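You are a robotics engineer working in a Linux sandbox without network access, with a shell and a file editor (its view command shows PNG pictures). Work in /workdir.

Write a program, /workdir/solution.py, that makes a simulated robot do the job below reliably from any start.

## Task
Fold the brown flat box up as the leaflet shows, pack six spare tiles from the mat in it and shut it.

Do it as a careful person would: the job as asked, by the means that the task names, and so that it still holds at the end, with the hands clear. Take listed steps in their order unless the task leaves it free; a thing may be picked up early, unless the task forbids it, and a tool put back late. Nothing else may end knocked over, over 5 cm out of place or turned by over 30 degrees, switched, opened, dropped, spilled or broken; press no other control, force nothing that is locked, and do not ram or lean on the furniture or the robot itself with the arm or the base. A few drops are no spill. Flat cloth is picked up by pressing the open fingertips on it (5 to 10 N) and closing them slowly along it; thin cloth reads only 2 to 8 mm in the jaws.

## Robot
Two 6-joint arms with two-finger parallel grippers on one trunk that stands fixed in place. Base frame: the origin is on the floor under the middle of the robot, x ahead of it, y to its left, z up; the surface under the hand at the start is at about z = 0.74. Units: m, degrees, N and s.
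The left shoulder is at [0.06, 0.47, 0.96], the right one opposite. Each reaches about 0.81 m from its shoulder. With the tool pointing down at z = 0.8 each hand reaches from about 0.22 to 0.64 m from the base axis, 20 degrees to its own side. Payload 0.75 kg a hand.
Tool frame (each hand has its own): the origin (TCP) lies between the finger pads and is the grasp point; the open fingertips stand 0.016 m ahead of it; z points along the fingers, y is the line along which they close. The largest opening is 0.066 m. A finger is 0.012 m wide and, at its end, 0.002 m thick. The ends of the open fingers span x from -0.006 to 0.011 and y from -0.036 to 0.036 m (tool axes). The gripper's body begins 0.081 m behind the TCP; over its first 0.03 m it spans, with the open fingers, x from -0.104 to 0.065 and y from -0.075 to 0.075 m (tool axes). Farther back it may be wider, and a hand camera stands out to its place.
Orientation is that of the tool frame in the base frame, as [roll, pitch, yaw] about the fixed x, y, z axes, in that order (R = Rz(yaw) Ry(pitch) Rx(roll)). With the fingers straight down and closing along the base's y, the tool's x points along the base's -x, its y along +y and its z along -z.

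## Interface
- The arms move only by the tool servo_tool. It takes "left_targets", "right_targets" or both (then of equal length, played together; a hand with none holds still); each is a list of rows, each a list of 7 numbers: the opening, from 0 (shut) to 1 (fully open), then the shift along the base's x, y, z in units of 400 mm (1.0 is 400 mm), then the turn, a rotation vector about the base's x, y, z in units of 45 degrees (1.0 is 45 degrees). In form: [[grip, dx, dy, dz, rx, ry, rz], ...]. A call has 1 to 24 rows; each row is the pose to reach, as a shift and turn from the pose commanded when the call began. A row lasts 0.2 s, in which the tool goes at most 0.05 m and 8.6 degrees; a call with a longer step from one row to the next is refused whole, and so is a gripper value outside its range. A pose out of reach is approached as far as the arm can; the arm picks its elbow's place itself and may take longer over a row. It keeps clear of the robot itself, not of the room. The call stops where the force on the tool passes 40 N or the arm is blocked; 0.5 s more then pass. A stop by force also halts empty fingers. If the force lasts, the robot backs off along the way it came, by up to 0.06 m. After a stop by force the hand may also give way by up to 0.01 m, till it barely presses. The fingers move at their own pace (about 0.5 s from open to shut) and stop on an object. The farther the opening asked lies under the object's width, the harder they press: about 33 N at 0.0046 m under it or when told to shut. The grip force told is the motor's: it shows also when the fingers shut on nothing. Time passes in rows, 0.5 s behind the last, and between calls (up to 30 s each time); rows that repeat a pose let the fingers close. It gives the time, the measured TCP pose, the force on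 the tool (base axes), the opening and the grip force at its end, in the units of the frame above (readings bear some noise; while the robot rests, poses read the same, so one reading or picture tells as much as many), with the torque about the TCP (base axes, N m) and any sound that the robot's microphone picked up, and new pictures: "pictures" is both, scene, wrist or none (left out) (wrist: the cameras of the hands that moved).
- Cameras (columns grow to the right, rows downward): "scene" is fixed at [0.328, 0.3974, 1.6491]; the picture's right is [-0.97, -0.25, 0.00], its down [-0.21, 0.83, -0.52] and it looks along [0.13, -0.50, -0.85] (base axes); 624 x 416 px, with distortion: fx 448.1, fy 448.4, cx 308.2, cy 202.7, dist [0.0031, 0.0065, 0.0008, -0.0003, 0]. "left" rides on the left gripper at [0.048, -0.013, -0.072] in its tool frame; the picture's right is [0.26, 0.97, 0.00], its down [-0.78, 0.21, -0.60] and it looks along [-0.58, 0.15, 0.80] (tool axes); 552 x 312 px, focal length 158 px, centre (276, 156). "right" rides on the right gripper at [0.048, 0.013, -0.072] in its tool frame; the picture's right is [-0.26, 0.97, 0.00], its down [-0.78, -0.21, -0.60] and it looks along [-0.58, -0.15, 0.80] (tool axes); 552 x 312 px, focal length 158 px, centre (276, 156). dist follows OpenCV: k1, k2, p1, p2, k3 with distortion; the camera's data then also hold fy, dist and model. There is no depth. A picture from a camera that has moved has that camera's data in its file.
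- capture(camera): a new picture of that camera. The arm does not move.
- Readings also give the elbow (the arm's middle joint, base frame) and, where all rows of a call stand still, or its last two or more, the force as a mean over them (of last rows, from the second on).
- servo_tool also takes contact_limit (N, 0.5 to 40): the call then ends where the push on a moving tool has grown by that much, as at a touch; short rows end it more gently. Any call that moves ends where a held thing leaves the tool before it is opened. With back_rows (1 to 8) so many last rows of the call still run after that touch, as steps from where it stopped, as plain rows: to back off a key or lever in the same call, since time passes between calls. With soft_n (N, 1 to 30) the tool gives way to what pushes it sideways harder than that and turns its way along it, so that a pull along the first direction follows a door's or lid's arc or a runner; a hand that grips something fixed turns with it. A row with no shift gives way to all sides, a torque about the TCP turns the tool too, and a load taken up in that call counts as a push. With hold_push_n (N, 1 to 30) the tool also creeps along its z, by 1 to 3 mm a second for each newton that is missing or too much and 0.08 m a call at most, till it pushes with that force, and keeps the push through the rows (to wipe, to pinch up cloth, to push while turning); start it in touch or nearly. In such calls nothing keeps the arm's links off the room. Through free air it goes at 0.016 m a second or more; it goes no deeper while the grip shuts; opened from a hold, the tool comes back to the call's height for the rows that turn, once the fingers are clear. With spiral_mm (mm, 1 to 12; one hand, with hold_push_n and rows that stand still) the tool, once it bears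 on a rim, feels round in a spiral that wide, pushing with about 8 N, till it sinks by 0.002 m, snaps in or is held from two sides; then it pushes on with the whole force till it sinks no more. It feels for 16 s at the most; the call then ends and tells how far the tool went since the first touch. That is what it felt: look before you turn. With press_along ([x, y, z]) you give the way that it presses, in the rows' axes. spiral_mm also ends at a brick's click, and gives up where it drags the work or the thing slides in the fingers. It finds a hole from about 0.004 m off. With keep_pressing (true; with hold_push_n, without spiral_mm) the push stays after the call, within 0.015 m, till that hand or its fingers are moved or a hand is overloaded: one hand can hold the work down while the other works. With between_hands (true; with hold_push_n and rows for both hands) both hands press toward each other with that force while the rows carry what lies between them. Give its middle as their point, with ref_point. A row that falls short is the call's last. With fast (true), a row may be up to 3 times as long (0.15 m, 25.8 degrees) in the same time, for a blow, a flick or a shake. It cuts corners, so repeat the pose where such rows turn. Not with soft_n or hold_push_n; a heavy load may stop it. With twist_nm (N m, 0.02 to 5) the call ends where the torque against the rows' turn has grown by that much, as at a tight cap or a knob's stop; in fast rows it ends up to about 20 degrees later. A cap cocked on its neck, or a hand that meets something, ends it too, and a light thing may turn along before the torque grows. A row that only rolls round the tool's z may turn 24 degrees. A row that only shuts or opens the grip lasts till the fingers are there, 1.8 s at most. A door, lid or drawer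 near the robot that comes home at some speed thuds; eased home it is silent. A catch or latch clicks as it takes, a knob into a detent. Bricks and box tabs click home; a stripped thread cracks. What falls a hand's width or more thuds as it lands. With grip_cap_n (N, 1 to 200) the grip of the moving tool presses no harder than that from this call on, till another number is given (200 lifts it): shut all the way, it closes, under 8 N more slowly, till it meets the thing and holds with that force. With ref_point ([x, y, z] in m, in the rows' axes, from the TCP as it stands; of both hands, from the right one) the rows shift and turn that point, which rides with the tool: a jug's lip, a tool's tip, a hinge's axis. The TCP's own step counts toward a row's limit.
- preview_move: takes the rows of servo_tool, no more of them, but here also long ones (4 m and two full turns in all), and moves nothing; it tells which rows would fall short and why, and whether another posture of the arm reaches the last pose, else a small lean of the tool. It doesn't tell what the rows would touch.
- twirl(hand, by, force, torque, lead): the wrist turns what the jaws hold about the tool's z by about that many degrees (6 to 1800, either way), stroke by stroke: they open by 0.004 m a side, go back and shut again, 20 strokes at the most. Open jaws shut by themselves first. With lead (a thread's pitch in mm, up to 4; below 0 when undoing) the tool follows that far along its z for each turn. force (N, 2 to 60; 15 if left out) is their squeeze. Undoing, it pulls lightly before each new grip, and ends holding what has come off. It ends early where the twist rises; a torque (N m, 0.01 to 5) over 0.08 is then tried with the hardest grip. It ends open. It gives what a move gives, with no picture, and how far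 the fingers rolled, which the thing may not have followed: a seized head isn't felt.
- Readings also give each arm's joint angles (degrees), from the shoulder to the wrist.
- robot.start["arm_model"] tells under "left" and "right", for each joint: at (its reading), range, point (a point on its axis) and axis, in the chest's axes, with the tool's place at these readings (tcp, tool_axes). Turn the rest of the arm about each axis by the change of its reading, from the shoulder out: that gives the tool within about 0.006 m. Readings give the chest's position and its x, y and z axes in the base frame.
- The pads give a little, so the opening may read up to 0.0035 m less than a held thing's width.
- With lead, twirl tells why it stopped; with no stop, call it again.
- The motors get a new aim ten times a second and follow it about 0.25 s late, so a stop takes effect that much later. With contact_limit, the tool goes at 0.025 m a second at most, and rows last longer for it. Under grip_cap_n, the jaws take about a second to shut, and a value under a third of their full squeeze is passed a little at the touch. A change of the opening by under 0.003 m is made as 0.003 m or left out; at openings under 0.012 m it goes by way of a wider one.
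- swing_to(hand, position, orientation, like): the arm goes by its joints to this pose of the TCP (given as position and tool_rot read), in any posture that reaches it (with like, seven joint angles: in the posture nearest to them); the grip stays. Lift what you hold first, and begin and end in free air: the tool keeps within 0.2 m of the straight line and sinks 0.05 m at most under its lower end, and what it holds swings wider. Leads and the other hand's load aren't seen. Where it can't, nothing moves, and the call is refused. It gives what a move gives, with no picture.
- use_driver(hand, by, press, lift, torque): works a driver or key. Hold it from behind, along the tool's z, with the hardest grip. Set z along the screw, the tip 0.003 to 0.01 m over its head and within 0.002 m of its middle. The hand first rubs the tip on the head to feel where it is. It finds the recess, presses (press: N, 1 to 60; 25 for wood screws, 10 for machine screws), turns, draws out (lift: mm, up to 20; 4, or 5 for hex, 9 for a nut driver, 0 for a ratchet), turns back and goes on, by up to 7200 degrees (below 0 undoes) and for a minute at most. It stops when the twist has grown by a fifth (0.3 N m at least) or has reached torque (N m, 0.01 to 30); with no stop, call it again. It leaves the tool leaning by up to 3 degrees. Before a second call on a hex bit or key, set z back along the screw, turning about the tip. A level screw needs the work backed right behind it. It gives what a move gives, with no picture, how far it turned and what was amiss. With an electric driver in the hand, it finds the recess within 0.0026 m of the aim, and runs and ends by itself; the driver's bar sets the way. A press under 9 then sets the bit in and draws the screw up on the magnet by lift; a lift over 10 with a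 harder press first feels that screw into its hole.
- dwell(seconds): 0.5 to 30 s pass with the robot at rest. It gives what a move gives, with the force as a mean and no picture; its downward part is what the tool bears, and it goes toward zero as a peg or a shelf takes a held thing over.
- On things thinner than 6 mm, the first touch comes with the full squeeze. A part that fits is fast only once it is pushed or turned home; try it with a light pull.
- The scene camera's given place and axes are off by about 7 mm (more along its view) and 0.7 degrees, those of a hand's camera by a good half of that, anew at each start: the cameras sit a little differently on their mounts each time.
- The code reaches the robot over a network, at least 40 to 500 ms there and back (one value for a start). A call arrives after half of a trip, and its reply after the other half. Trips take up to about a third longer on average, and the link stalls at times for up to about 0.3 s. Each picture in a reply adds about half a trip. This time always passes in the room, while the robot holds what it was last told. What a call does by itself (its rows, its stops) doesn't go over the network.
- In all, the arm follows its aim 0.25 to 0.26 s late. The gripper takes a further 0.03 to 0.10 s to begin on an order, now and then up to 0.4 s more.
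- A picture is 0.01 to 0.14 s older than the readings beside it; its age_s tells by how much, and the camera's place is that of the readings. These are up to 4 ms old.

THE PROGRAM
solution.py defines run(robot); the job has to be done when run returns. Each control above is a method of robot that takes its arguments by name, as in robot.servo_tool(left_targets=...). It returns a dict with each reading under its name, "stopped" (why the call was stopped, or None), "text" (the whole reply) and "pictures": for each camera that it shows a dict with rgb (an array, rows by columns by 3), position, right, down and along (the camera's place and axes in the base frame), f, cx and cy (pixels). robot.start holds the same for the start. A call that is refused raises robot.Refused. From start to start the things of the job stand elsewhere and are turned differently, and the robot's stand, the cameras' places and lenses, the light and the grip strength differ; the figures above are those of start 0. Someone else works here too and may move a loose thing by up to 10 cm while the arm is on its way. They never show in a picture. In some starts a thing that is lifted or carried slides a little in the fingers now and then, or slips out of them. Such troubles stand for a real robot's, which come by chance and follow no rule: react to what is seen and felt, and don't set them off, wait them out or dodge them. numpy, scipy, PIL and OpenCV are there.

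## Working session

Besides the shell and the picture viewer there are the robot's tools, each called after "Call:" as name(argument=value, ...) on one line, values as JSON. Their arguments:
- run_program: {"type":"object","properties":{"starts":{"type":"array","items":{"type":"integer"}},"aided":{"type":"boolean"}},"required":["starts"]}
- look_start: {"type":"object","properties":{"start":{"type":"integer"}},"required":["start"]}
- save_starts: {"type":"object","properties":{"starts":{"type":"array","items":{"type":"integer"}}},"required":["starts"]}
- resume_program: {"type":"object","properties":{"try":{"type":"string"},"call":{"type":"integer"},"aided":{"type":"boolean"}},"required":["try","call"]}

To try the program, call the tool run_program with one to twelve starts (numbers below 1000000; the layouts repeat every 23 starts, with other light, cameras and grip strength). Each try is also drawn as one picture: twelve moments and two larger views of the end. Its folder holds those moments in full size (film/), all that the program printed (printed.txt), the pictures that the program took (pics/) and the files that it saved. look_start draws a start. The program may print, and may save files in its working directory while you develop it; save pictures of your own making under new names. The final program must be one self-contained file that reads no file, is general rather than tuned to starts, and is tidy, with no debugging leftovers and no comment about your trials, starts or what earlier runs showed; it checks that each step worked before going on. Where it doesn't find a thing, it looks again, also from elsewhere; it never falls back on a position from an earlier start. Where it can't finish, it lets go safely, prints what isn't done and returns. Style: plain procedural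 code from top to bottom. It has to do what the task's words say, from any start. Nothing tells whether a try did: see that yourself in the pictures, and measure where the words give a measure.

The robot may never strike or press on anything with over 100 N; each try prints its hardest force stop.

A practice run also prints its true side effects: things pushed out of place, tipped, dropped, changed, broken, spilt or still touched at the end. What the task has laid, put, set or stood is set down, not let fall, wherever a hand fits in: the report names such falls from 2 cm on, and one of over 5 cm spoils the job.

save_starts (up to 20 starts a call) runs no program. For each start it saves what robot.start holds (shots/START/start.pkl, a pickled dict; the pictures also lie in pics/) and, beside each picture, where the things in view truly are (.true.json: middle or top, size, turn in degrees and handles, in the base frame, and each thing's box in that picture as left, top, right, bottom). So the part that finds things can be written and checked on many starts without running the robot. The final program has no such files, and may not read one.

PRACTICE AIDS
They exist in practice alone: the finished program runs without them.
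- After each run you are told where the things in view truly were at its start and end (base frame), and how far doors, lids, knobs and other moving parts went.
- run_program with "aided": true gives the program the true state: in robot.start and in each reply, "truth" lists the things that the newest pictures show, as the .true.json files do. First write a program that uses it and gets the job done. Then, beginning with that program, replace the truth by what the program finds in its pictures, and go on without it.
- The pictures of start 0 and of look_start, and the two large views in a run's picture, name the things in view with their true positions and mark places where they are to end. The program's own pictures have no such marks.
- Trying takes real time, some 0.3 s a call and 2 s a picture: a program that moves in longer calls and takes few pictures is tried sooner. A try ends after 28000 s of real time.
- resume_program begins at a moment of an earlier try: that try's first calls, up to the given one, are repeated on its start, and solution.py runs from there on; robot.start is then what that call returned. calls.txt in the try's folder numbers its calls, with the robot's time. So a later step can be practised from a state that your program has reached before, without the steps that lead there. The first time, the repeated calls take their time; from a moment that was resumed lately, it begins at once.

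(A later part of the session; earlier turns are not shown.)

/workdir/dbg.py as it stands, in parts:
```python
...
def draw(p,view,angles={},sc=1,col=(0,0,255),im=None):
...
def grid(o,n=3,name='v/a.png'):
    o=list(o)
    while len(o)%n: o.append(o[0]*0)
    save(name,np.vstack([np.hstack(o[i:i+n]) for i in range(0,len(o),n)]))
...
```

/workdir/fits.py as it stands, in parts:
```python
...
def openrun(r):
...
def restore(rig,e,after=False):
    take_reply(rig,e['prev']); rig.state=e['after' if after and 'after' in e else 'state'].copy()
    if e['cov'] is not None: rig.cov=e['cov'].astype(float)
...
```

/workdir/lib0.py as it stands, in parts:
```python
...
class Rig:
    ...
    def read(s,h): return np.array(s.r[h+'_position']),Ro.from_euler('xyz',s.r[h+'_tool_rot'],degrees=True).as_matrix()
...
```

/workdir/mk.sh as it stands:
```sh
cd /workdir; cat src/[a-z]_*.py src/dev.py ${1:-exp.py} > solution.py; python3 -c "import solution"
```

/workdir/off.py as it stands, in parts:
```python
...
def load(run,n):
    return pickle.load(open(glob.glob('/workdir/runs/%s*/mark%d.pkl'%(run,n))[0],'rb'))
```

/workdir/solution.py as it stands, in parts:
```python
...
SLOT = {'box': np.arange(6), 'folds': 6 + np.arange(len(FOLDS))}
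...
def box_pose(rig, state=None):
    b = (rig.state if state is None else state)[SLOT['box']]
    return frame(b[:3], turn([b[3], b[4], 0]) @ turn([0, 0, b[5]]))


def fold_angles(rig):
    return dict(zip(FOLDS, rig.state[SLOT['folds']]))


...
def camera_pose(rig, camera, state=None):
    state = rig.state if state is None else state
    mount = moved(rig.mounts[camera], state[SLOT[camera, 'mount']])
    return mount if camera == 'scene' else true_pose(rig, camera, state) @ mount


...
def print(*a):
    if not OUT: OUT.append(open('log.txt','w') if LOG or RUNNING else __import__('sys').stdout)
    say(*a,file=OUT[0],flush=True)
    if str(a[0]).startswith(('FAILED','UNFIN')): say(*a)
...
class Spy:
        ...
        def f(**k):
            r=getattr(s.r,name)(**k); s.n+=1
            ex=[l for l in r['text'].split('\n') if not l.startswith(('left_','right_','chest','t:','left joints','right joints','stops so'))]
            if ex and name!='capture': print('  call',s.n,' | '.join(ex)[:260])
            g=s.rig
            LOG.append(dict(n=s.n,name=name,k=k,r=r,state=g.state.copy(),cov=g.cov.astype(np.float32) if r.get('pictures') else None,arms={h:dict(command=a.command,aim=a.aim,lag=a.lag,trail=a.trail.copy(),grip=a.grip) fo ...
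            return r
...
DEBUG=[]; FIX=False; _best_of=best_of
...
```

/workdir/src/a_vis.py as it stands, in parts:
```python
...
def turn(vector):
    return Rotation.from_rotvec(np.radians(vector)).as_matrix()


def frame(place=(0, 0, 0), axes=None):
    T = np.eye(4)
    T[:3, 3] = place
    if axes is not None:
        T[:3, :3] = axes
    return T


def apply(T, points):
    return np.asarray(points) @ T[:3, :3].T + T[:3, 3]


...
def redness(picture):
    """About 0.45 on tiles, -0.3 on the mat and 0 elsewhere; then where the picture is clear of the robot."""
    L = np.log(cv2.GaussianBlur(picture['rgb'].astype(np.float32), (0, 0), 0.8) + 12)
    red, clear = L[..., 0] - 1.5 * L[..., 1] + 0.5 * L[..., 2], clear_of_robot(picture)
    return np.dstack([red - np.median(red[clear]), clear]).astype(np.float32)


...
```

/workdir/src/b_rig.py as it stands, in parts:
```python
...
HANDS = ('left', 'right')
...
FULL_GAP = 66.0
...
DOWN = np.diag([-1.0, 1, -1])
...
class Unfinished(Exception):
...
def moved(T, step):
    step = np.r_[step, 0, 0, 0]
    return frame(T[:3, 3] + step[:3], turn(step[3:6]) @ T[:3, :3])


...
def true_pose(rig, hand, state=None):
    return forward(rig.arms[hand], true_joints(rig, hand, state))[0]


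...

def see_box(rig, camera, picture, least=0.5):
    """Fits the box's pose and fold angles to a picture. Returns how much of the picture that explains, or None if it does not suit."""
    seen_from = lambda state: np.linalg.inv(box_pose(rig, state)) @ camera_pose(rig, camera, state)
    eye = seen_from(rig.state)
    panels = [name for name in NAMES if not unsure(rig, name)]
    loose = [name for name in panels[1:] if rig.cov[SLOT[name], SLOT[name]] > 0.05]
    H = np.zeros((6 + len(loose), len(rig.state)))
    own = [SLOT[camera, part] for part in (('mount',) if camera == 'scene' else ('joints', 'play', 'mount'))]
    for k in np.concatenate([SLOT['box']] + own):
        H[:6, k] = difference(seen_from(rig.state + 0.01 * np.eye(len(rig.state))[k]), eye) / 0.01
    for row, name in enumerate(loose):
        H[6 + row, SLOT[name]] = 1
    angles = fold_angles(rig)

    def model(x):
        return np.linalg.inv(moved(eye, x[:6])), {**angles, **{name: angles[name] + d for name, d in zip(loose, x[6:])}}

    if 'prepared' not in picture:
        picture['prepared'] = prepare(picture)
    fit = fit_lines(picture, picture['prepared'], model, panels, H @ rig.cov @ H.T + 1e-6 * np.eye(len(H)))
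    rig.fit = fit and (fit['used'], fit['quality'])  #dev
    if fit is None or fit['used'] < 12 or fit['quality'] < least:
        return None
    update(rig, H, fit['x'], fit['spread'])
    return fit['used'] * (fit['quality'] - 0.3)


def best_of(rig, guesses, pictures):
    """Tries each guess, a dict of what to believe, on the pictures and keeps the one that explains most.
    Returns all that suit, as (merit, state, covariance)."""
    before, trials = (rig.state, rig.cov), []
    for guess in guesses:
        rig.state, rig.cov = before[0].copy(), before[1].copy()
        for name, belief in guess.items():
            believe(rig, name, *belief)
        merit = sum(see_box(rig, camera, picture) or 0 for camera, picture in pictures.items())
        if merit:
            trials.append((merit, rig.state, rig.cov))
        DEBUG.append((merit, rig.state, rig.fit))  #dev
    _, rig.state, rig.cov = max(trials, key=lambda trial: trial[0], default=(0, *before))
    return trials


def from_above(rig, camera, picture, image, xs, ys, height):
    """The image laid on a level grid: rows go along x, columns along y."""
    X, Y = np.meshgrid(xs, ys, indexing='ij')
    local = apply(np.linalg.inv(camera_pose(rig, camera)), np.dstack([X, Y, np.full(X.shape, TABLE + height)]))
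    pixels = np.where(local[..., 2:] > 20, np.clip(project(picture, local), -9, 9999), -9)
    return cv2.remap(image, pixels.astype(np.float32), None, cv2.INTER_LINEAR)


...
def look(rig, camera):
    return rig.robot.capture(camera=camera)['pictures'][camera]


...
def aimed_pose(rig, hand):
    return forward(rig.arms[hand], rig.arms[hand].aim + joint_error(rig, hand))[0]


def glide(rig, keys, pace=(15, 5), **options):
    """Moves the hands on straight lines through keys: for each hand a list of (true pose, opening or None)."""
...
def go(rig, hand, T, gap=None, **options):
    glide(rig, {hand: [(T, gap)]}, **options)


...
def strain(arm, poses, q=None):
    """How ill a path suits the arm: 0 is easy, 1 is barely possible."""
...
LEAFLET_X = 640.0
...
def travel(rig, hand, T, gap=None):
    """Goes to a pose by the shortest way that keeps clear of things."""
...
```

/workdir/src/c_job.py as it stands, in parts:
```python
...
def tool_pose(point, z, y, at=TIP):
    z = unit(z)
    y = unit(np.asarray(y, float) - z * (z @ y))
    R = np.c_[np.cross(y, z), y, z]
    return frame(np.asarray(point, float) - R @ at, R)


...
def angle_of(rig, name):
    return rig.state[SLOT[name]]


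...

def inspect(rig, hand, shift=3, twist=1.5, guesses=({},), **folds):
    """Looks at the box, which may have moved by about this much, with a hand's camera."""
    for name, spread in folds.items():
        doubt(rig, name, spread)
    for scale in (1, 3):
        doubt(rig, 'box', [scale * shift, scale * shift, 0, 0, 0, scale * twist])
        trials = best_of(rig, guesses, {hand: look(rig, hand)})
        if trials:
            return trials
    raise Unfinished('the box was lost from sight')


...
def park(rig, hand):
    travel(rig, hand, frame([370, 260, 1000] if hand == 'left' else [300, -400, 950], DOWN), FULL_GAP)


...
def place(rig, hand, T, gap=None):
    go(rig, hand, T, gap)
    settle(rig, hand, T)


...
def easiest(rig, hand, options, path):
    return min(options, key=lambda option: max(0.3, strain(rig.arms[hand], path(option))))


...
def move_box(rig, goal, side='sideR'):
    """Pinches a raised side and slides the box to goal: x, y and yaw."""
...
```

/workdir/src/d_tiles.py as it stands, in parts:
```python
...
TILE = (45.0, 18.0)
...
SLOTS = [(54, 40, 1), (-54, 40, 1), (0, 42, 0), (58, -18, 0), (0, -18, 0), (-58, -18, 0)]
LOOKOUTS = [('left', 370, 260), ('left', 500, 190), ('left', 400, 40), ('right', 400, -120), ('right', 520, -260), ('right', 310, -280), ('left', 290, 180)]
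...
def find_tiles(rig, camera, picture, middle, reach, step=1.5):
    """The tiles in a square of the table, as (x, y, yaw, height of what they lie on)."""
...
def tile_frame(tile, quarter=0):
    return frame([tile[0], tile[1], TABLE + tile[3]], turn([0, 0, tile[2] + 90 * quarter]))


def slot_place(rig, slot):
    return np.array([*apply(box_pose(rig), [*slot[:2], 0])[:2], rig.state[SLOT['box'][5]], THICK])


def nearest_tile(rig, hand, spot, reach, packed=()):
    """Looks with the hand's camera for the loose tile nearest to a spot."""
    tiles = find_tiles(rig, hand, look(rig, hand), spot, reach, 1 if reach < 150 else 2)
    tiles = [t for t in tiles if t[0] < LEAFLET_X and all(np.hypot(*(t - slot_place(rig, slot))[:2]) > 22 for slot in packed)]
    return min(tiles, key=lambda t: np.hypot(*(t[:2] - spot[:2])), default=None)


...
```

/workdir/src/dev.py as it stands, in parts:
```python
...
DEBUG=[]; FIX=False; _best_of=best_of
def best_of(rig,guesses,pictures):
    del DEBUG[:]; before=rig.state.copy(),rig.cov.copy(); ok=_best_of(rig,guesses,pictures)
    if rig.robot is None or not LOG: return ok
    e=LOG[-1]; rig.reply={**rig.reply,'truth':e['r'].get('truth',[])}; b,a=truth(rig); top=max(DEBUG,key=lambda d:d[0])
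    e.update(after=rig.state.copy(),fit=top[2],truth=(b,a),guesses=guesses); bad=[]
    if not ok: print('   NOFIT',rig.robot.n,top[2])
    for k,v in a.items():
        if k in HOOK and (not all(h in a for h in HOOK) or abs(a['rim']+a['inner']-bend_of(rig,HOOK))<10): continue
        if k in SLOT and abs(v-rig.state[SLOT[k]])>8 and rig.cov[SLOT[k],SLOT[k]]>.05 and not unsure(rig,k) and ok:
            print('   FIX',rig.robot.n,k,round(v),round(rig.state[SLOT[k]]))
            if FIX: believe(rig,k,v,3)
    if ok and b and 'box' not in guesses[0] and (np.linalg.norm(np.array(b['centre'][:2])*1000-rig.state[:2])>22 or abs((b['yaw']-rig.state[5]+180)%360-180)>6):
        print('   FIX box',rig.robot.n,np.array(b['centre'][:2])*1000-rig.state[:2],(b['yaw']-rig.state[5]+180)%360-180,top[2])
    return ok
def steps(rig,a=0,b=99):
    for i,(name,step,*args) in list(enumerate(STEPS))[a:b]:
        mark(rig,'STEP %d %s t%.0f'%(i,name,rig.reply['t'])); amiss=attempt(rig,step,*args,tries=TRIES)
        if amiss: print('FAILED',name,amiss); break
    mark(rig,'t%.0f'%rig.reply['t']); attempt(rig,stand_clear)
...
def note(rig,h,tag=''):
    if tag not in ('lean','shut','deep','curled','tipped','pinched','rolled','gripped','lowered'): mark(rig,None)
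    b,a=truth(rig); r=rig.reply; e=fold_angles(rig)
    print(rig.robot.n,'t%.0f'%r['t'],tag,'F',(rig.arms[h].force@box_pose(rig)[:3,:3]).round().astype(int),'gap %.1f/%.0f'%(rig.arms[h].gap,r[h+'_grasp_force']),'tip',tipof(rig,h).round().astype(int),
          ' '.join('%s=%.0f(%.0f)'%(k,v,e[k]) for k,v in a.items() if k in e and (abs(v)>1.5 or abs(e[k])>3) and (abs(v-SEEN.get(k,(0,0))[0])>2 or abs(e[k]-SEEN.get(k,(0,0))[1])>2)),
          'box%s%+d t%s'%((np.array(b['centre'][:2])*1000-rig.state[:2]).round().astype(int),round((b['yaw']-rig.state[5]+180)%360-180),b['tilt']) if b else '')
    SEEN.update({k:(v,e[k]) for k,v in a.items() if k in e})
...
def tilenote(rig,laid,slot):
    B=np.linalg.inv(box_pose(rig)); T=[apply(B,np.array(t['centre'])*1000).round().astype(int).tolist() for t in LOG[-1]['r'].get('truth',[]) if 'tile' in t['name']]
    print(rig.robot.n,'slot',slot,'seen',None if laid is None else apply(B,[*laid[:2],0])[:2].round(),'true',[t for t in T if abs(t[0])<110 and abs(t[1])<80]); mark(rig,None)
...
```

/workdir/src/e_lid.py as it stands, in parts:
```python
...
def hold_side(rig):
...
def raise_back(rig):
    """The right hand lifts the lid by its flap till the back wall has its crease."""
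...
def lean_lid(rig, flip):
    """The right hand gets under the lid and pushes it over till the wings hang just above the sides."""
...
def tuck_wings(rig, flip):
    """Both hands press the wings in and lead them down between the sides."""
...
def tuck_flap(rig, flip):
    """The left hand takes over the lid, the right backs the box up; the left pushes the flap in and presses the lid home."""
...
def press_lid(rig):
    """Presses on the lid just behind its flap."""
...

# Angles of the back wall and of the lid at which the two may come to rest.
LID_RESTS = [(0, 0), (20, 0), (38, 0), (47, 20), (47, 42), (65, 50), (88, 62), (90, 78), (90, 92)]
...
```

```bash
cd /workdir && cat > t16.py <<'E'
from fits import *
import solution as S
from solution import *
o=[]
rig,L=openrun('079_start31')
RESTS=[(0, 0), (20, 0), (38, 0), (47, 20), (47, 42), (65, 50), (88, 62), (90, 78)]
for e in L:
    if e['n'] in (1187,1206,1217,1221,1224,1226):
        restore(rig,e); rig.robot=None
        shapes=[dict(back=(back, 3 if back<80 else 1), lid=(lid, 4), tuck=(70, 4), wingL=(88,0.01) if back > 80 else (55, 6), wingR=(88,0.01) if back > 80 else (55, 6)) for back, lid in RESTS]
        shapes.append(dict(back=(90,0.01),lid=(91,1.5),tuck=(88,0.01),wingL=(88,0.01),wingR=(88,0.01)))
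        del S.DEBUG[:]
        tr=S._best_of(rig,shapes,e['r']['pictures'])
        print(e['n'],[(round(m,1),round(s[SLOT['back']]),round(s[SLOT['lid']]),f and round(f[1],2)) for m,s,f in S.DEBUG])
        p=e['r']['pictures']['right']; o.append(draw(p,np.linalg.inv(camera_pose(rig,'right'))@box_pose(rig),fold_angles(rig),1))
grid(o[:9],3)
E
python3 t16.py; sed -n '/^def fit_lines/,$p' src/a_vis.py
```

```text
1187 [(0, 0, 0, 0.36), (0, 20, 0, 0.32), (0, 38, 0, 0.3), (0, 47, 20, 0.37), (0, 47, 42, 0.34), (0, 65, 50, 0.42), (20.5, 90, 74, 0.65), (25.4, 91, 91, 0.79), (23.0, 90, 91, 0.77)]
1206 [(0, 0, 0, 0.32), (0, 20, 0, 0.31), (0, 38, 0, 0.3), (0, 47, 20, 0.28), (0, 47, 42, 0.35), (0, 65, 50, 0.36), (20.8, 90, 71, 0.63), (27.9, 89, 87, 0.73), (19.1, 90, 91, 0.69)]
1217 [(0, 0, 0, 0.34), (0, 20, 0, 0.37), (0, 38, 0, 0.35), (0, 47, 20, 0.38), (0, 47, 42, 0.39), (0, 65, 50, 0.42), (18.7, 89, 62, 0.58), (26.7, 91, 89, 0.73), (24.1, 90, 91, 0.69)]
1221 [(0, 0, 0, 0.44), (0, 20, 0, 0.44), (30.2, 46, 0, 0.55), (25.4, 51, 26, 0.53), (24.6, 45, 38, 0.52), (21.5, 57, 53, 0.5), (17.2, 89, 64, 0.58), (27.6, 92, 89, 0.71), (28.9, 90, 93, 0.71)]
1224 [(30.7, -8, 7, 0.54), (33.5, 25, 4, 0.55), (34.4, 40, 15, 0.58), (35.7, 39, 20, 0.59), (33.1, 43, 46, 0.59), (36.8, 70, 43, 0.58), (25.6, 87, 58, 0.59), (44.5, 89, 88, 0.84), (37.3, 90, 87, 0.82)]
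1226 [(0, 0, 0, 0.35), (0, 20, 0, 0.31), (0, 38, 0, 0.38), (0, 47, 20, 0.46), (0, 47, 42, 0.45), (16.2, 65, 47, 0.55), (11.1, 89, 65, 0.52), (21.2, 92, 88, 0.78), (34.1, 90, 90, 0.83)]
def fit_lines(picture, image, model, panels, covariance, reach=24.0):
    """The parameters (prior: zero mean, this covariance) at which model(parameters) = (view, angles) suits the picture best."""
    count = len(covariance)
    prior = np.linalg.inv(covariance)
    x = np.zeros(count)
    rng = np.random.default_rng(0)
    for stage, span in enumerate((reach, min(reach, 10.0), 4.0)):
        found = line_evidence(picture, image, *model(x), panels, span)
        if found is None:
            return None
        steps = 0.02 * np.sqrt(np.diag(covariance))
        J = np.array([piece_offsets(picture, *model(x + e), found) / e.sum() for e in np.diag(steps)]).T
        offsets, seen = found['offsets'], ~np.isnan(found['score'])
        score = np.where(seen, found['score'], 0.15)
        rows = np.arange(len(J))
        tries = np.zeros((1, count))
        for blur in ((7, 5, 3, 2), (4, 2.5, 1.5), (1.5, 1))[stage]:
            smooth = gaussian_filter1d(score, blur, axis=1, mode='constant', cval=0.15)
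            smooth = smooth - gaussian_filter1d(score, 3 * blur + 4, axis=1, mode='constant', cval=0.15) * 0.7
            local = np.linalg.inv(prior + J.T @ J / len(J) * count / (2.0 * blur) ** 2)
            if stage == 0 and len(tries) == 1:
                tries = rng.multivariate_normal(-x, 1.5 * covariance, 4000)
            for _ in range(3):
                tries = np.vstack([tries, tries[rng.integers(len(tries), size=1200)]
                                   + rng.multivariate_normal(np.zeros(count), local, 1200) * rng.uniform(0.2, 1, (1200, 1))])
                at = np.clip(np.rint(tries @ J.T).astype(int) - offsets[0], 0, len(offsets) - 1)
                value = smooth[rows, at].sum(1) - 0.12 * np.einsum('ni,ij,nj->n', tries + x, prior, tries + x)
                tries = tries[np.argsort(-value)[:40 if stage == 0 else 12]]
        dx = tries[0]
        if stage == 2:
            for width in (3, 2.5, 2, 2):
                belief = np.where(seen, score, 0) ** 4 * np.exp(-0.5 * ((offsets - (J @ dx)[:, None]) / width) ** 2)
                mass = belief.sum(1)
                peak = (belief * offsets).sum(1) / (mass + 1e-9)
                weight = mass / (mass + 0.15) / 1.5 ** 2
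                information = (J.T * weight) @ J
                dx = np.linalg.solve(prior + information, (J.T * weight) @ peak - prior @ x)
        x = x + dx
    at = np.clip(np.rint(J @ dx).astype(int) - offsets[0], 0, len(offsets) - 1)
    usable = seen[rows, at]
    return dict(x=x, information=information, spread=np.linalg.inv(prior + information), used=int(usable.sum()),
                quality=float(score[rows, at][usable].mean()) if usable.any() else 0.0, found=found, hit=np.where(usable, score[rows, at], np.nan),
                residual=(peak - J @ dx), weight=weight)
```

View /workdir/v/a.png

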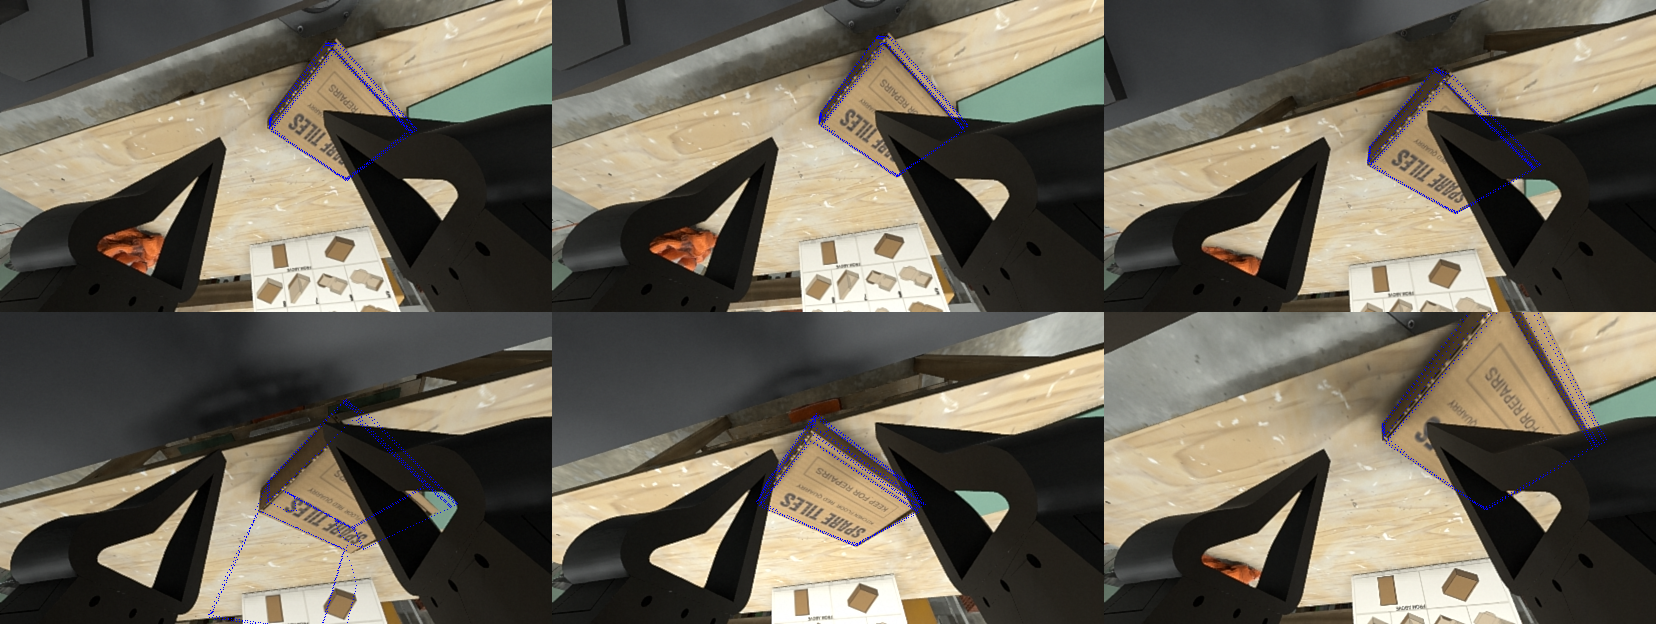

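```bash
cd /workdir && python3 - <<'E'
p='src/b_rig.py'; s=open(p).read()
s=s.replace("def see_box(rig, camera, picture, least=0.5):","def see_box(rig, camera, picture, least):")
s=s.replace("return fit['used'] * (fit['quality'] - 0.3)","return fit['used'] * (fit['quality'] - least + 0.2)")
s=s.replace("def best_of(rig, guesses, pictures):","def best_of(rig, guesses, pictures, least=0.5):")
s=s.replace("see_box(rig, camera, picture) or 0","see_box(rig, camera, picture, least) or 0")
open(p,'w').write(s)
p='src/dev.py'; s=open(p).read()
s=s.replace("def best_of(rig,guesses,pictures):","def best_of(rig,guesses,pictures,least=.5):").replace("ok=_best_of(rig,guesses,pictures)","ok=_best_of(rig,guesses,pictures,least)")
open(p,'w').write(s)
p='src/c_job.py'; s=open(p).read()
s=s.replace("def inspect(rig, hand, shift=3, twist=1.5, guesses=({},), **folds):","def inspect(rig, hand, shift=3, twist=1.5, guesses=({},), least=0.5, **folds):")
s=s.replace("trials = best_of(rig, guesses, {hand: look(rig, hand)})","trials = best_of(rig, guesses, {hand: look(rig, hand)}, least)")
open(p,'w').write(s)

p='src/e_lid.py'; s=open(p).read()
a=s.index("# Angles of the back wall")
s=s[:a]+'''# The shapes in which the back wall and the lid may come to rest.
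LID_RESTS = ([dict(back=(back, 4), lid=(lid, 4), tuck=(70, 6), wingL=(55, 6), wingR=(55, 6)) for back, lid in ((0, 0), (20, 0), (38, 0), (47, 20), (47, 42), (65, 50))]
             + [dict(back=(90, 1), lid=(lid, 4), tuck=(70, 5), wingL=(88, 0.01), wingR=(88, 0.01)) for lid in (62, 76)]
             + [dict(back=(90, 0.5), lid=(89, 3), tuck=(88, 0.01), wingL=(88, 0.01), wingR=(88, 0.01))])


def lid_is_down(rig):
    x, y = box_pose(rig)[:2, 3]
    travel(rig, 'right', frame([max(x - 135, 225), y, 885], DOWN), FULL_GAP)
    inspect(rig, 'right', 6, 3, rig.shapes, 0.56)
    print([(round(m,1),round(s[SLOT['back']]),round(s[SLOT['lid']]),f and round(f[1],2)) for m,s,f in DEBUG]); note(rig, 'right', 'lid seen %.0f %.0f' % (angle_of(rig, 'back'), angle_of(rig, 'lid')))  #dev
    return angle_of(rig, 'back') > 84 and angle_of(rig, 'lid') > 80


def shut_lid(rig):
    park(rig, 'left')
    for _ in range(4):
        if rig.shapes == LID_RESTS and lid_is_down(rig):
            press_lid(rig)
            if lid_is_down(rig):
                return
        move_box(rig, (352, -168, 222))
        hold_side(rig)
        rig.shapes = LID_RESTS
        if angle_of(rig, 'back') < 24:
            raise_back(rig)
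        lean_lid(rig, -1)
        tuck_wings(rig, -1)
        tuck_flap(rig, -1)
        park(rig, 'left')
    raise Unfinished('the lid would not stay shut')
'''
open(p,'w').write(s)

p='src/d_tiles.py'; s=open(p).read()
a=s.index("def nearest_tile")
s=s[:a]+'''def in_slot(rig, tile, slot):
    return np.hypot(*(tile - slot_place(rig, slot))[:2]) < 12


def nearest_tile(rig, hand, spot, reach):
    """Looks with the hand's camera for the loose tile nearest to a spot."""
    rig.tiles = [t for t in find_tiles(rig, hand, look(rig, hand), spot, reach, 1 if reach < 150 else 2) if t[0] < LEAFLET_X]
    loose = [t for t in rig.tiles if all(np.hypot(*(t - slot_place(rig, slot))[:2]) > 25 for slot in rig.packed)]
    return min(loose, key=lambda t: np.hypot(*(t[:2] - spot[:2])), default=None)


def search_tile(rig, near):
    for hand, x, y in LOOKOUTS:
        if (hand, x, y) != LOOKOUTS[0]:
            park(rig, HANDS[hand == 'left'])
        travel(rig, hand, frame([x, y, 1000], DOWN), FULL_GAP)
        tile = nearest_tile(rig, hand, near, 440)
        if tile is not None:
            return tile
    raise Unfinished('only %d tiles are in the box, and no other is in sight' % len(rig.packed))


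def ferry_spot(rig):
    """A bare spot of the table in front of the box that both hands reach."""
    travel(rig, 'left', frame([370, 20, 1000], DOWN), FULL_GAP)
    picture, xs, ys = look(rig, 'left'), np.arange(240, 480, 4.0), np.arange(-200, 100, 4.0)
    top = from_above(rig, 'left', picture, redness(picture), xs, ys, 0)
    room = 4 * cv2.distanceTransform((np.abs(top[..., 0] * top[..., 1]) < 0.15).astype(np.uint8), cv2.DIST_L2, 5)
    X, Y = np.meshgrid(xs, ys, indexing='ij')
    ahead = -74 - apply(np.linalg.inv(box_pose(rig)), np.dstack([X, Y, X]))[..., 1]
    best = np.argmax(np.minimum(np.minimum(room, ahead - 15), 55) - 0.1 * np.hypot(X - 360, Y + 40))
    return np.array([X.flat[best], Y.flat[best], rig.state[SLOT['box'][5]], 0])


def finger_room(rig, tile, quarter):
    """How far from other tiles and from the box's walls the fingers stay beside a tile, up to what is plenty."""
    tips = apply(tile_frame(tile, quarter), [(x, y, 0) for x in (-7, 7) for y in (-26, 26)])
    rooms = [np.abs(apply(np.linalg.inv(tile_frame(other)), tips)[:, :2]).max(1).min() - TILE[0] / 2
             for other in rig.tiles if np.hypot(*(other - tile)[:2]) > 30]
    walls = np.abs((np.abs(apply(np.linalg.inv(box_pose(rig)), tips)[:, :2]) - (101, 71)).max(1)).min() - 12
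    return min(14, walls, *rooms)


def carry_tile(rig, hand, tile, goal, quarters):
    """Takes a tile and sets it down at goal(), turned by one of these quarter turns. False if the tile was not found or was lost."""
    arm = rig.arms[hand]
    hold = lambda spot, quarter, pitch, z: moved(tile_frame(spot, quarter) @ tool_pose([0, 0, 6], turn([0, pitch, 0]) @ [0, 0, -1], [0, 1, 0]), [0, 0, z])
    path = lambda a, b, pitch: [hold(tile, a, pitch, 60), hold(goal(), b, pitch, 60)]
    for _ in range(4):
        rooms = [finger_room(rig, tile, a) for a in range(4)]
        for pitch in (0, 14, -14, 28, -28):
            a, b = easiest(rig, hand, [(a, b) for a in range(4) for b in quarters if rooms[a] > max(rooms) - 4], lambda ab: path(*ab, pitch))
            if strain(arm, path(a, b, pitch)) < 0.6:
                break
        travel(rig, hand, hold(tile, a, pitch, 60), FULL_GAP)
        seen = nearest_tile(rig, hand, tile, 130)
        if seen is None:
            return False
        seen[2] = tile[2] + (seen[2] - tile[2] + 45) % 90 - 45
        tile, off = seen, np.hypot(*(seen - tile)[:2])
        if off < 25 and finger_room(rig, tile, a) > finger_room(rig, tile, a + 1) - 6:
            break
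    place(rig, hand, hold(tile, a, pitch, 25), np.clip(52 + finger_room(rig, tile, a), 54, FULL_GAP))
    go(rig, hand, hold(tile, a, pitch, 0), pace=(8, 4))
    go(rig, hand, aimed_pose(rig, hand), 0, rest=4, grip_cap_n=25)
    note(rig, hand, 'gripped')  #dev
    height = 58 if hand == 'right' else 40
    held = abs(arm.gap - TILE[0]) < 5
    if held:
        rig.carrying = True
        glide(rig, {hand: [(hold(tile, a, pitch, height - tile[3]), 0), (hold(goal(), b, pitch, height - goal()[3]), 0)]}, pace=(15, 6))
        place(rig, hand, hold(goal(), b, pitch, 24))
        rig.carrying = False
        go(rig, hand, hold(goal(), b, pitch, -2), pace=(7, 4), rest=1)
        note(rig, hand, 'lowered')  #dev
    go(rig, hand, aimed_pose(rig, hand), TILE[0] + 7, rest=3)
    go(rig, hand, moved(aimed_pose(rig, hand), [0, 0, 70]), pace=(10, 4))
    return held


def count_tiles(rig):
    """Looks into the box from above and notes which of its places hold a tile."""
    x, y = box_pose(rig)[:2, 3]
    travel(rig, 'right', frame([x - 30, y - 10, 930], DOWN), FULL_GAP)
    inspect(rig, 'right')
    tiles = find_tiles(rig, 'right', look(rig, 'right'), (x, y), 110, 1)
    rig.packed = [slot for slot in SLOTS if any(in_slot(rig, tile, slot) for tile in tiles)]
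    print('counted', len(rig.packed), [apply(np.linalg.inv(box_pose(rig)), [*t[:2], 0])[:2].round() for t in tiles])  #dev
    return len(rig.packed)


def pack_tiles(rig):
    """The left hand brings each tile from the mat to where the right hand reaches it; the right hand lays it in the box."""
    move_box(rig, (390, -215, 214))
    park(rig, 'right')
    ferry = ferry_spot(rig)
    print('ferry', ferry)  #dev
    for _ in range(16):
        if len(rig.packed) == len(SLOTS) and count_tiles(rig) == len(SLOTS):
            return
        slot = next(slot for slot in SLOTS if slot not in rig.packed)
        tile = search_tile(rig, ferry)
        if np.hypot(*(tile[:2] - rig.arms['right'].points[1][:2])) > 570:
            if true_pose(rig, 'right')[1, 3] > -300:
                park(rig, 'right')
            if not carry_tile(rig, 'left', tile, lambda: ferry, (1, 3)):
                continue
            tile = ferry
        park(rig, 'left')
        if carry_tile(rig, 'right', tile, lambda: slot_place(rig, slot), (slot[2], slot[2] + 2)):
            inspect(rig, 'right')
            laid = nearest_tile(rig, 'right', slot_place(rig, slot), 40)
            tilenote(rig, laid, slot)  #dev
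            if laid is not None and in_slot(rig, laid, slot):
                rig.packed.append(slot)
    raise Unfinished('only %d tiles are in the box' % len(rig.packed))
'''
open(p,'w').write(s)
E
cat > exp.py <<'E'
def experiment(rig):
    steps(rig)
E
sh mk.sh; sed -n '/^def redness/,/^def /p' src/a_vis.py; cp -r src src_bak_086
```

```text
def redness(picture):
    """About 0.45 on tiles, -0.3 on the mat and 0 elsewhere; then where the picture is clear of the robot."""
    L = np.log(cv2.GaussianBlur(picture['rgb'].astype(np.float32), (0, 0), 0.8) + 12)
    red, clear = L[..., 0] - 1.5 * L[..., 1] + 0.5 * L[..., 2], clear_of_robot(picture)
    return np.dstack([red - np.median(red[clear]), clear]).astype(np.float32)


def prepare(picture):
```

```bash
cd /workdir && python3 - <<'E'
import json,glob,numpy as np
for s in range(23):
    T=json.load(open(glob.glob('shots/%d/pics/*scene.true.json'%s)[0]))
    T=T if isinstance(T,list) else T.get('things',T)
    b=[t for t in T if t['name']=='brown flat box'][0]; m=[t for t in T if t['name']=='mat']
    print(s,np.round(np.array(b['centre'][:2])*1000),b['yaw']%360,m and (np.round(np.array(m[0]['centre'][:2])*1000),m[0]['yaw']),sorted({t['name'] for t in T if 'box' not in t['name']}-{'mat','spare tile'}))
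E
```

```text
0 [ 436. -271.] 171.0 (array([448., 131.]), -11.0) []
1 [ 419. -244.] 141.0 (array([423., 122.]), 5.0) []
2 [ 391. -255.] 252.0 (array([414., 111.]), 148.0) []
3 [ 390. -268.] 182.0 (array([382., 115.]), -38.0) []
4 [ 347. -269.] 299.0 (array([395., 141.]), 131.0) []
5 [325. -78.] 303.0 [] []
6 [ 364. -171.] 168.0 (array([382., 170.]), 172.0) []
7 [306. -36.] 252.0 [] []
8 [ 433. -313.] 218.0 (array([407., 101.]), 14.0) []
9 [ 426. -254.] 145.0 (array([412., 132.]), -47.0) []
10 [ 470. -132.] 179.0 (array([414., 195.]), -160.0) []
11 [ 465. -266.] 237.0 (array([386., 130.]), -34.0) []
12 [ 406. -203.] 230.0 (array([414., 125.]), -84.0) []
13 [ 328. -102.] 298.0 [] []
14 [ 416. -170.] 185.0 (array([411., 218.]), 168.0) []
15 [339. -96.] 244.0 (array([420., 206.]), 175.0) []
16 [ 344. -164.] 274.0 [] []
17 [ 373. -130.] 265.0 (array([463., 188.]), 135.0) []
18 [ 379. -144.] 264.0 (array([372., 246.]), 3.0) []
19 [405. -42.] 199.0 (array([397., 247.]), 102.0) []
20 [332. -88.] 176.0 (array([396., 245.]), 112.0) []
21 [ 443. -140.] 166.0 (array([452., 179.]), 84.0) []
22 [ 405. -144.] 140.0 (array([425., 193.]), 2.0) []
```

Call:
run_program(starts=[28,47,53], aided=true)

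```text
start 28: the program ran to its end; ended at 1805 s after 1073 calls; force stops 0; side effects: none; picture: runs/087_start28/film.png
truly, at the start (base frame, m): brown flat box middle [0.325, -0.078, 0.741], turned -57.0 degrees; spare tile middle [0.483, 0.242, 0.757], turned 96.0 degrees; brown flat box inside top [0.327, -0.077, 0.743], turned -57.0 degrees; spare tile middle [0.398, 0.239, 0.757], turned 94.0 degrees; spare tile middle [0.31, 0.32, 0.757], turned 87.0 degrees; spare tile middle [0.395, 0.323, 0.757], turned 99.0 degrees; spare tile middle [0.313, 0.236, 0.757], turned 89.0 degrees; spare tile middle [0.48, 0.326, 0.757], turned 86.0 degrees; brown flat box left side middle [0.259, 0.026, 0.741], turned to 0.0 degrees (shut 90.0, open 0.0); brown flat box left back ear middle [0.339, 0.077, 0.741], turned to 0.0 degrees (shut 90.0, open 0.0); brown flat box back wall middle [0.406, -0.026, 0.741], turned to -0.0 degrees (shut 90.0, open 0.0); brown flat box left front ear middle [0.177, -0.027, 0.741], turned to -0.0 degrees (shut 90.0, open 0.0); brown flat box front wall middle [0.245, -0.129, 0.741], turned to -0.0 degrees (shut 90.0, open 0.0); brown flat box wall top middle [0.224, -0.143, 0.741], turned to -0.0 degrees (shut 90.0, open 0.0); brown flat box inner wall middle [0.203, -0.156, 0.741], turned to 0.0 degrees (shut 90.0, open 0.0); mat middle [0.396, 0.281, 0.744], turned 92.0 degrees
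truly, at the end (base frame, m): brown flat box inside top [0.345, -0.16, 0.743], turned -141.0 degrees; brown flat box right lid wing middle [0.27, -0.223, 0.765], turned to 87.4 degrees (shut 90.0, open 0.0); brown flat box right side middle [0.265, -0.223, 0.763], turned to 89.5 degrees (shut 90.0, open 0.0); mat middle [0.396, 0.281, 0.744], turned 92.0 degrees; brown flat box back wall middle [0.391, -0.216, 0.763], turned to 89.6 degrees (shut 90.0, open 0.0); brown flat box lid middle [0.347, -0.163, 0.781], turned to 93.2 degrees (shut 90.0, open 0.0); brown flat box wall top middle [0.299, -0.104, 0.784], turned to 93.2 degrees (shut 90.0, open 0.0); orange work t-shirt middle [0.511, -0.617, 0.782], its own corners (two of the hem, then the upper outer ends) [[0.52, -0.712, 0.743], [0.494, -0.608, 0.742], [0.643, -0.697, 0.752], [0.453, -0.687, 0.741]], the middle of its top edge [0.544, -0.508, 0.745], 12% lying open; brown flat box lid flap middle [0.303, -0.11, 0.761], turned to 86.8 degrees (shut 90.0, open 0.0); brown flat box inner wall middle [0.301, -0.107, 0.763], turned to 85.9 degrees (shut 90.0, open 0.0); brown flat box front wall middle [0.296, -0.101, 0.763], turned to 89.3 degrees (shut 90.0, open 0.0); brown flat box left side middle [0.422, -0.094, 0.763], turned to 89.5 degrees (shut 90.0, open 0.0)
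truly, parts that move: brown flat box left side turns from 90 (shut) to 0 (open) degrees: 0 at the start, 0 to 138.7 on the way, 89.5 at the end; brown flat box left back ear turns from 90 (shut) to 0 (open) degrees: 0 at the start, -8.3 to 155.9 on the way, 89.5 at the end; brown flat box back wall turns from 90 (shut) to 0 (open) degrees: -0 at the start, -0.2 to 90.6 on the way, 89.6 at the end; brown flat box left front ear turns from 90 (shut) to 0 (open) degrees: -0 at the start, -8.3 to 156.9 on the way, 89.5 at the end; brown flat box front wall turns from 90 (shut) to 0 (open) degrees: -0 at the start, -5.4 to 91.4 on the way, 89.3 at the end; brown flat box wall top turns from 90 (shut) to 0 (open) degrees: -0 at the start, -0.2 to 106.1 on the way, 93.2 at the end; brown flat box inner wall turns from 90 (shut) to 0 (open) degrees: 0 at the start, -4.6 to 109 on the way, 85.9 at the end; brown flat box left lid wing turns from 90 (shut) to 0 (open) degrees: 0 at the start, 0 to 111.7 on the way, 87.4 at the end
solution.py:1468: RuntimeWarning: overflow encountered in multiply
  room = 4 * cv2.distanceTransform((np.abs(top[..., 0] * top[..., 1]) < 0.15).astype(np.uint8), cv2.DIST_L2, 5)

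start 47: the program ran to its end; ended at 1775 s after 1001 calls; force stops 3, the hardest at 46 N; side effects: none; picture: runs/087_start47/film.png
truly, at the start (base frame, m): brown flat box middle [0.419, -0.244, 0.741], turned 141.0 degrees; spare tile middle [0.459, 0.21, 0.757], turned 0.0 degrees; brown flat box inside top [0.418, -0.245, 0.743], turned 141.0 degrees; spare tile middle [0.382, 0.118, 0.757], turned 7.0 degrees; spare tile middle [0.375, 0.203, 0.757], turned 2.0 degrees; spare tile middle [0.388, 0.033, 0.757], turned 9.0 degrees; spare tile middle [0.472, 0.04, 0.757], turned -1.0 degrees; spare tile middle [0.465, 0.125, 0.757], turned 12.0 degrees; brown flat box right side middle [0.324, -0.166, 0.741], turned to 0.0 degrees (shut 90.0, open 0.0); brown flat box right front ear middle [0.386, -0.09, 0.741], turned to -0.0 degrees (shut 90.0, open 0.0); brown flat box right back ear middle [0.263, -0.239, 0.741], turned to 0.0 degrees (shut 90.0, open 0.0); brown flat box front wall middle [0.48, -0.17, 0.741], turned to -0.0 degrees (shut 90.0, open 0.0); brown flat box wall top middle [0.495, -0.15, 0.741], turned to -0.0 degrees (shut 90.0, open 0.0); brown flat box inner wall middle [0.511, -0.132, 0.741], turned to 0.0 degrees (shut 90.0, open 0.0); brown flat box back wall middle [0.358, -0.318, 0.741], turned to 0.0 degrees (shut 90.0, open 0.0); mat middle [0.423, 0.122, 0.744], turned 5.0 degrees
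truly, at the end (base frame, m): brown flat box middle [0.347, -0.129, 0.741], turned -148.0 degrees; spare tile middle [0.322, -0.195, 0.752], turned -58.0 degrees; brown flat box inside top [0.348, -0.131, 0.743], turned -148.0 degrees; spare tile middle [0.415, -0.138, 0.752], turned -58.0 degrees; spare tile middle [0.37, -0.168, 0.752], turned -57.0 degrees; spare tile middle [0.287, -0.147, 0.752], turned -58.0 degrees; spare tile middle [0.338, -0.115, 0.752], turned 122.0 degrees; spare tile middle [0.389, -0.083, 0.752], turned -59.0 degrees; brown flat box right lid wing middle [0.317, -0.287, 0.844], turned to 46.8 degrees (shut 90.0, open 0.0); brown flat box lid flap middle [0.421, -0.248, 0.913], turned to 68.7 degrees (shut 90.0, open 0.0); brown flat box lid middle [0.415, -0.238, 0.838], turned to 22.3 degrees (shut 90.0, open 0.0); brown flat box right back ear middle [0.32, -0.232, 0.763], turned to 85.9 degrees (shut 90.0, open 0.0); brown flat box right side middle [0.261, -0.183, 0.763], turned to 89.5 degrees (shut 90.0, open 0.0); brown flat box back wall middle [0.394, -0.205, 0.757], turned to 46.9 degrees (shut 90.0, open 0.0); mat middle [0.424, 0.122, 0.744], turned 5.0 degrees; brown flat box left lid wing middle [0.495, -0.173, 0.846], turned to 70.7 degrees (shut 90.0, open 0.0)
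truly, parts that move: brown flat box right side turns from 90 (shut) to 0 (open) degrees: 0 at the start, 0 to 140.8 on the way, 89.5 at the end; brown flat box right front ear turns from 90 (shut) to 0 (open) degrees: -0 at the start, -13.1 to 158.6 on the way, 89.5 at the end; brown flat box right back ear turns from 90 (shut) to 0 (open) degrees: 0 at the start, -13 to 159.8 on the way, 85.9 at the end; brown flat box front wall turns from 90 (shut) to 0 (open) degrees: -0 at the start, -1.2 to 89.9 on the way, 89.3 at the end; brown flat box wall top turns from 90 (shut) to 0 (open) degrees: -0 at the start, -0.1 to 106.8 on the way, 93.7 at the end; brown flat box inner wall turns from 90 (shut) to 0 (open) degrees: 0 at the start, -5.3 to 109 on the way, 85.4 at the end; brown flat box back wall turns from 90 (shut) to 0 (open) degrees: 0 at the start, -0.3 to 90.6 on the way, 46.9 at the end; brown flat box lid turns from 90 (shut) to 0 (open) degrees: 0 at the start, 0 to 44.3 on the way, 22.3 at the end
FAILED shutting the lid a move was cut short: stopped in row 4 (right hand): the force on the tool passed its limit at 45 N (the readings are from after the stop); the commanded pose is now the measured one

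start 53: the program ran to its end; ended at 1998 s after 1067 calls; force stops 0; side effects: none; picture: runs/087_start53/film.png
truly, at the start (base frame, m): brown flat box middle [0.306, -0.036, 0.741], turned -108.0 degrees; spare tile middle [0.461, 0.399, 0.757], turned 107.0 degrees; brown flat box inside top [0.307, -0.037, 0.743], turned -108.0 degrees; spare tile middle [0.383, 0.366, 0.757], turned 120.0 degrees; spare tile middle [0.415, 0.288, 0.757], turned 115.0 degrees; spare tile middle [0.494, 0.322, 0.757], turned 117.0 degrees; spare tile middle [0.304, 0.332, 0.757], turned 108.0 degrees; spare tile middle [0.337, 0.255, 0.757], turned 110.0 degrees; brown flat box front wall middle [0.214, -0.007, 0.741], turned to -0.0 degrees (shut 90.0, open 0.0); brown flat box left side middle [0.343, 0.081, 0.741], turned to 0.0 degrees (shut 90.0, open 0.0); brown flat box wall top middle [0.191, 0.0, 0.741], turned to -0.0 degrees (shut 90.0, open 0.0); brown flat box left front ear middle [0.25, 0.111, 0.741], turned to -0.0 degrees (shut 90.0, open 0.0); brown flat box inner wall middle [0.167, 0.008, 0.741], turned to -0.0 degrees (shut 90.0, open 0.0); brown flat box back wall middle [0.397, -0.065, 0.741], turned to -0.0 degrees (shut 90.0, open 0.0); brown flat box left back ear middle [0.433, 0.052, 0.741], turned to 0.0 degrees (shut 90.0, open 0.0); brown flat box right side middle [0.268, -0.154, 0.741], turned to 0.0 degrees (shut 90.0, open 0.0)
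truly, at the end (base frame, m): brown flat box inside top [0.346, -0.171, 0.743], turned -142.0 degrees; brown flat box right lid wing middle [0.271, -0.233, 0.765], turned to 87.4 degrees (shut 90.0, open 0.0); brown flat box right side middle [0.265, -0.233, 0.763], turned to 89.4 degrees (shut 90.0, open 0.0); mat middle [0.401, 0.322, 0.744], turned 115.0 degrees; brown flat box back wall middle [0.391, -0.228, 0.763], turned to 89.7 degrees (shut 90.0, open 0.0); brown flat box lid middle [0.349, -0.174, 0.781], turned to 93.1 degrees (shut 90.0, open 0.0); brown flat box wall top middle [0.301, -0.114, 0.784], turned to 92.2 degrees (shut 90.0, open 0.0); orange work t-shirt middle [0.495, -0.628, 0.777], its own corners (two of the hem, then the upper outer ends) [[0.526, -0.716, 0.743], [0.482, -0.617, 0.741], [0.651, -0.662, 0.754], [0.454, -0.699, 0.741]], the middle of its top edge [0.536, -0.504, 0.743], 13% lying open; brown flat box lid flap middle [0.306, -0.12, 0.761], turned to 87.0 degrees (shut 90.0, open 0.0); brown flat box inner wall middle [0.304, -0.117, 0.763], turned to 86.9 degrees (shut 90.0, open 0.0); brown flat box front wall middle [0.299, -0.111, 0.763], turned to 89.3 degrees (shut 90.0, open 0.0); brown flat box left lid wing middle [0.424, -0.112, 0.765], turned to 87.5 degrees (shut 90.0, open 0.0); brown flat box left side middle [0.425, -0.107, 0.763], turned to 89.7 degrees (shut 90.0, open 0.0)
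truly, parts that move: brown flat box front wall turns from 90 (shut) to 0 (open) degrees: -0 at the start, -1.1 to 93.8 on the way, 89.3 at the end; brown flat box left side turns from 90 (shut) to 0 (open) degrees: 0 at the start, 0 to 137.7 on the way, 89.7 at the end; brown flat box wall top turns from 90 (shut) to 0 (open) degrees: -0 at the start, -0.2 to 108.1 on the way, 92.2 at the end; brown flat box left front ear turns from 90 (shut) to 0 (open) degrees: -0 at the start, -6.2 to 156.9 on the way, 89.5 at the end; brown flat box inner wall turns from 90 (shut) to 0 (open) degrees: -0 at the start, -4.9 to 107.9 on the way, 86.9 at the end; brown flat box back wall turns from 90 (shut) to 0 (open) degrees: -0 at the start, -0.6 to 90.6 on the way, 89.7 at the end; brown flat box left back ear turns from 90 (shut) to 0 (open) degrees: 0 at the start, -6.2 to 157.7 on the way, 89.5 at the end; brown flat box right side turns from 90 (shut) to 0 (open) degrees: 0 at the start, 0 to 139.4 on the way, 89.4 at the end
solution.py:1468: RuntimeWarning: overflow encountered in multiply
  room = 4 * cv2.distanceTransform((np.abs(top[..., 0] * top[..., 1]) < 0.15).astype(np.uint8), cv2.DIST_L2, 5)
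```

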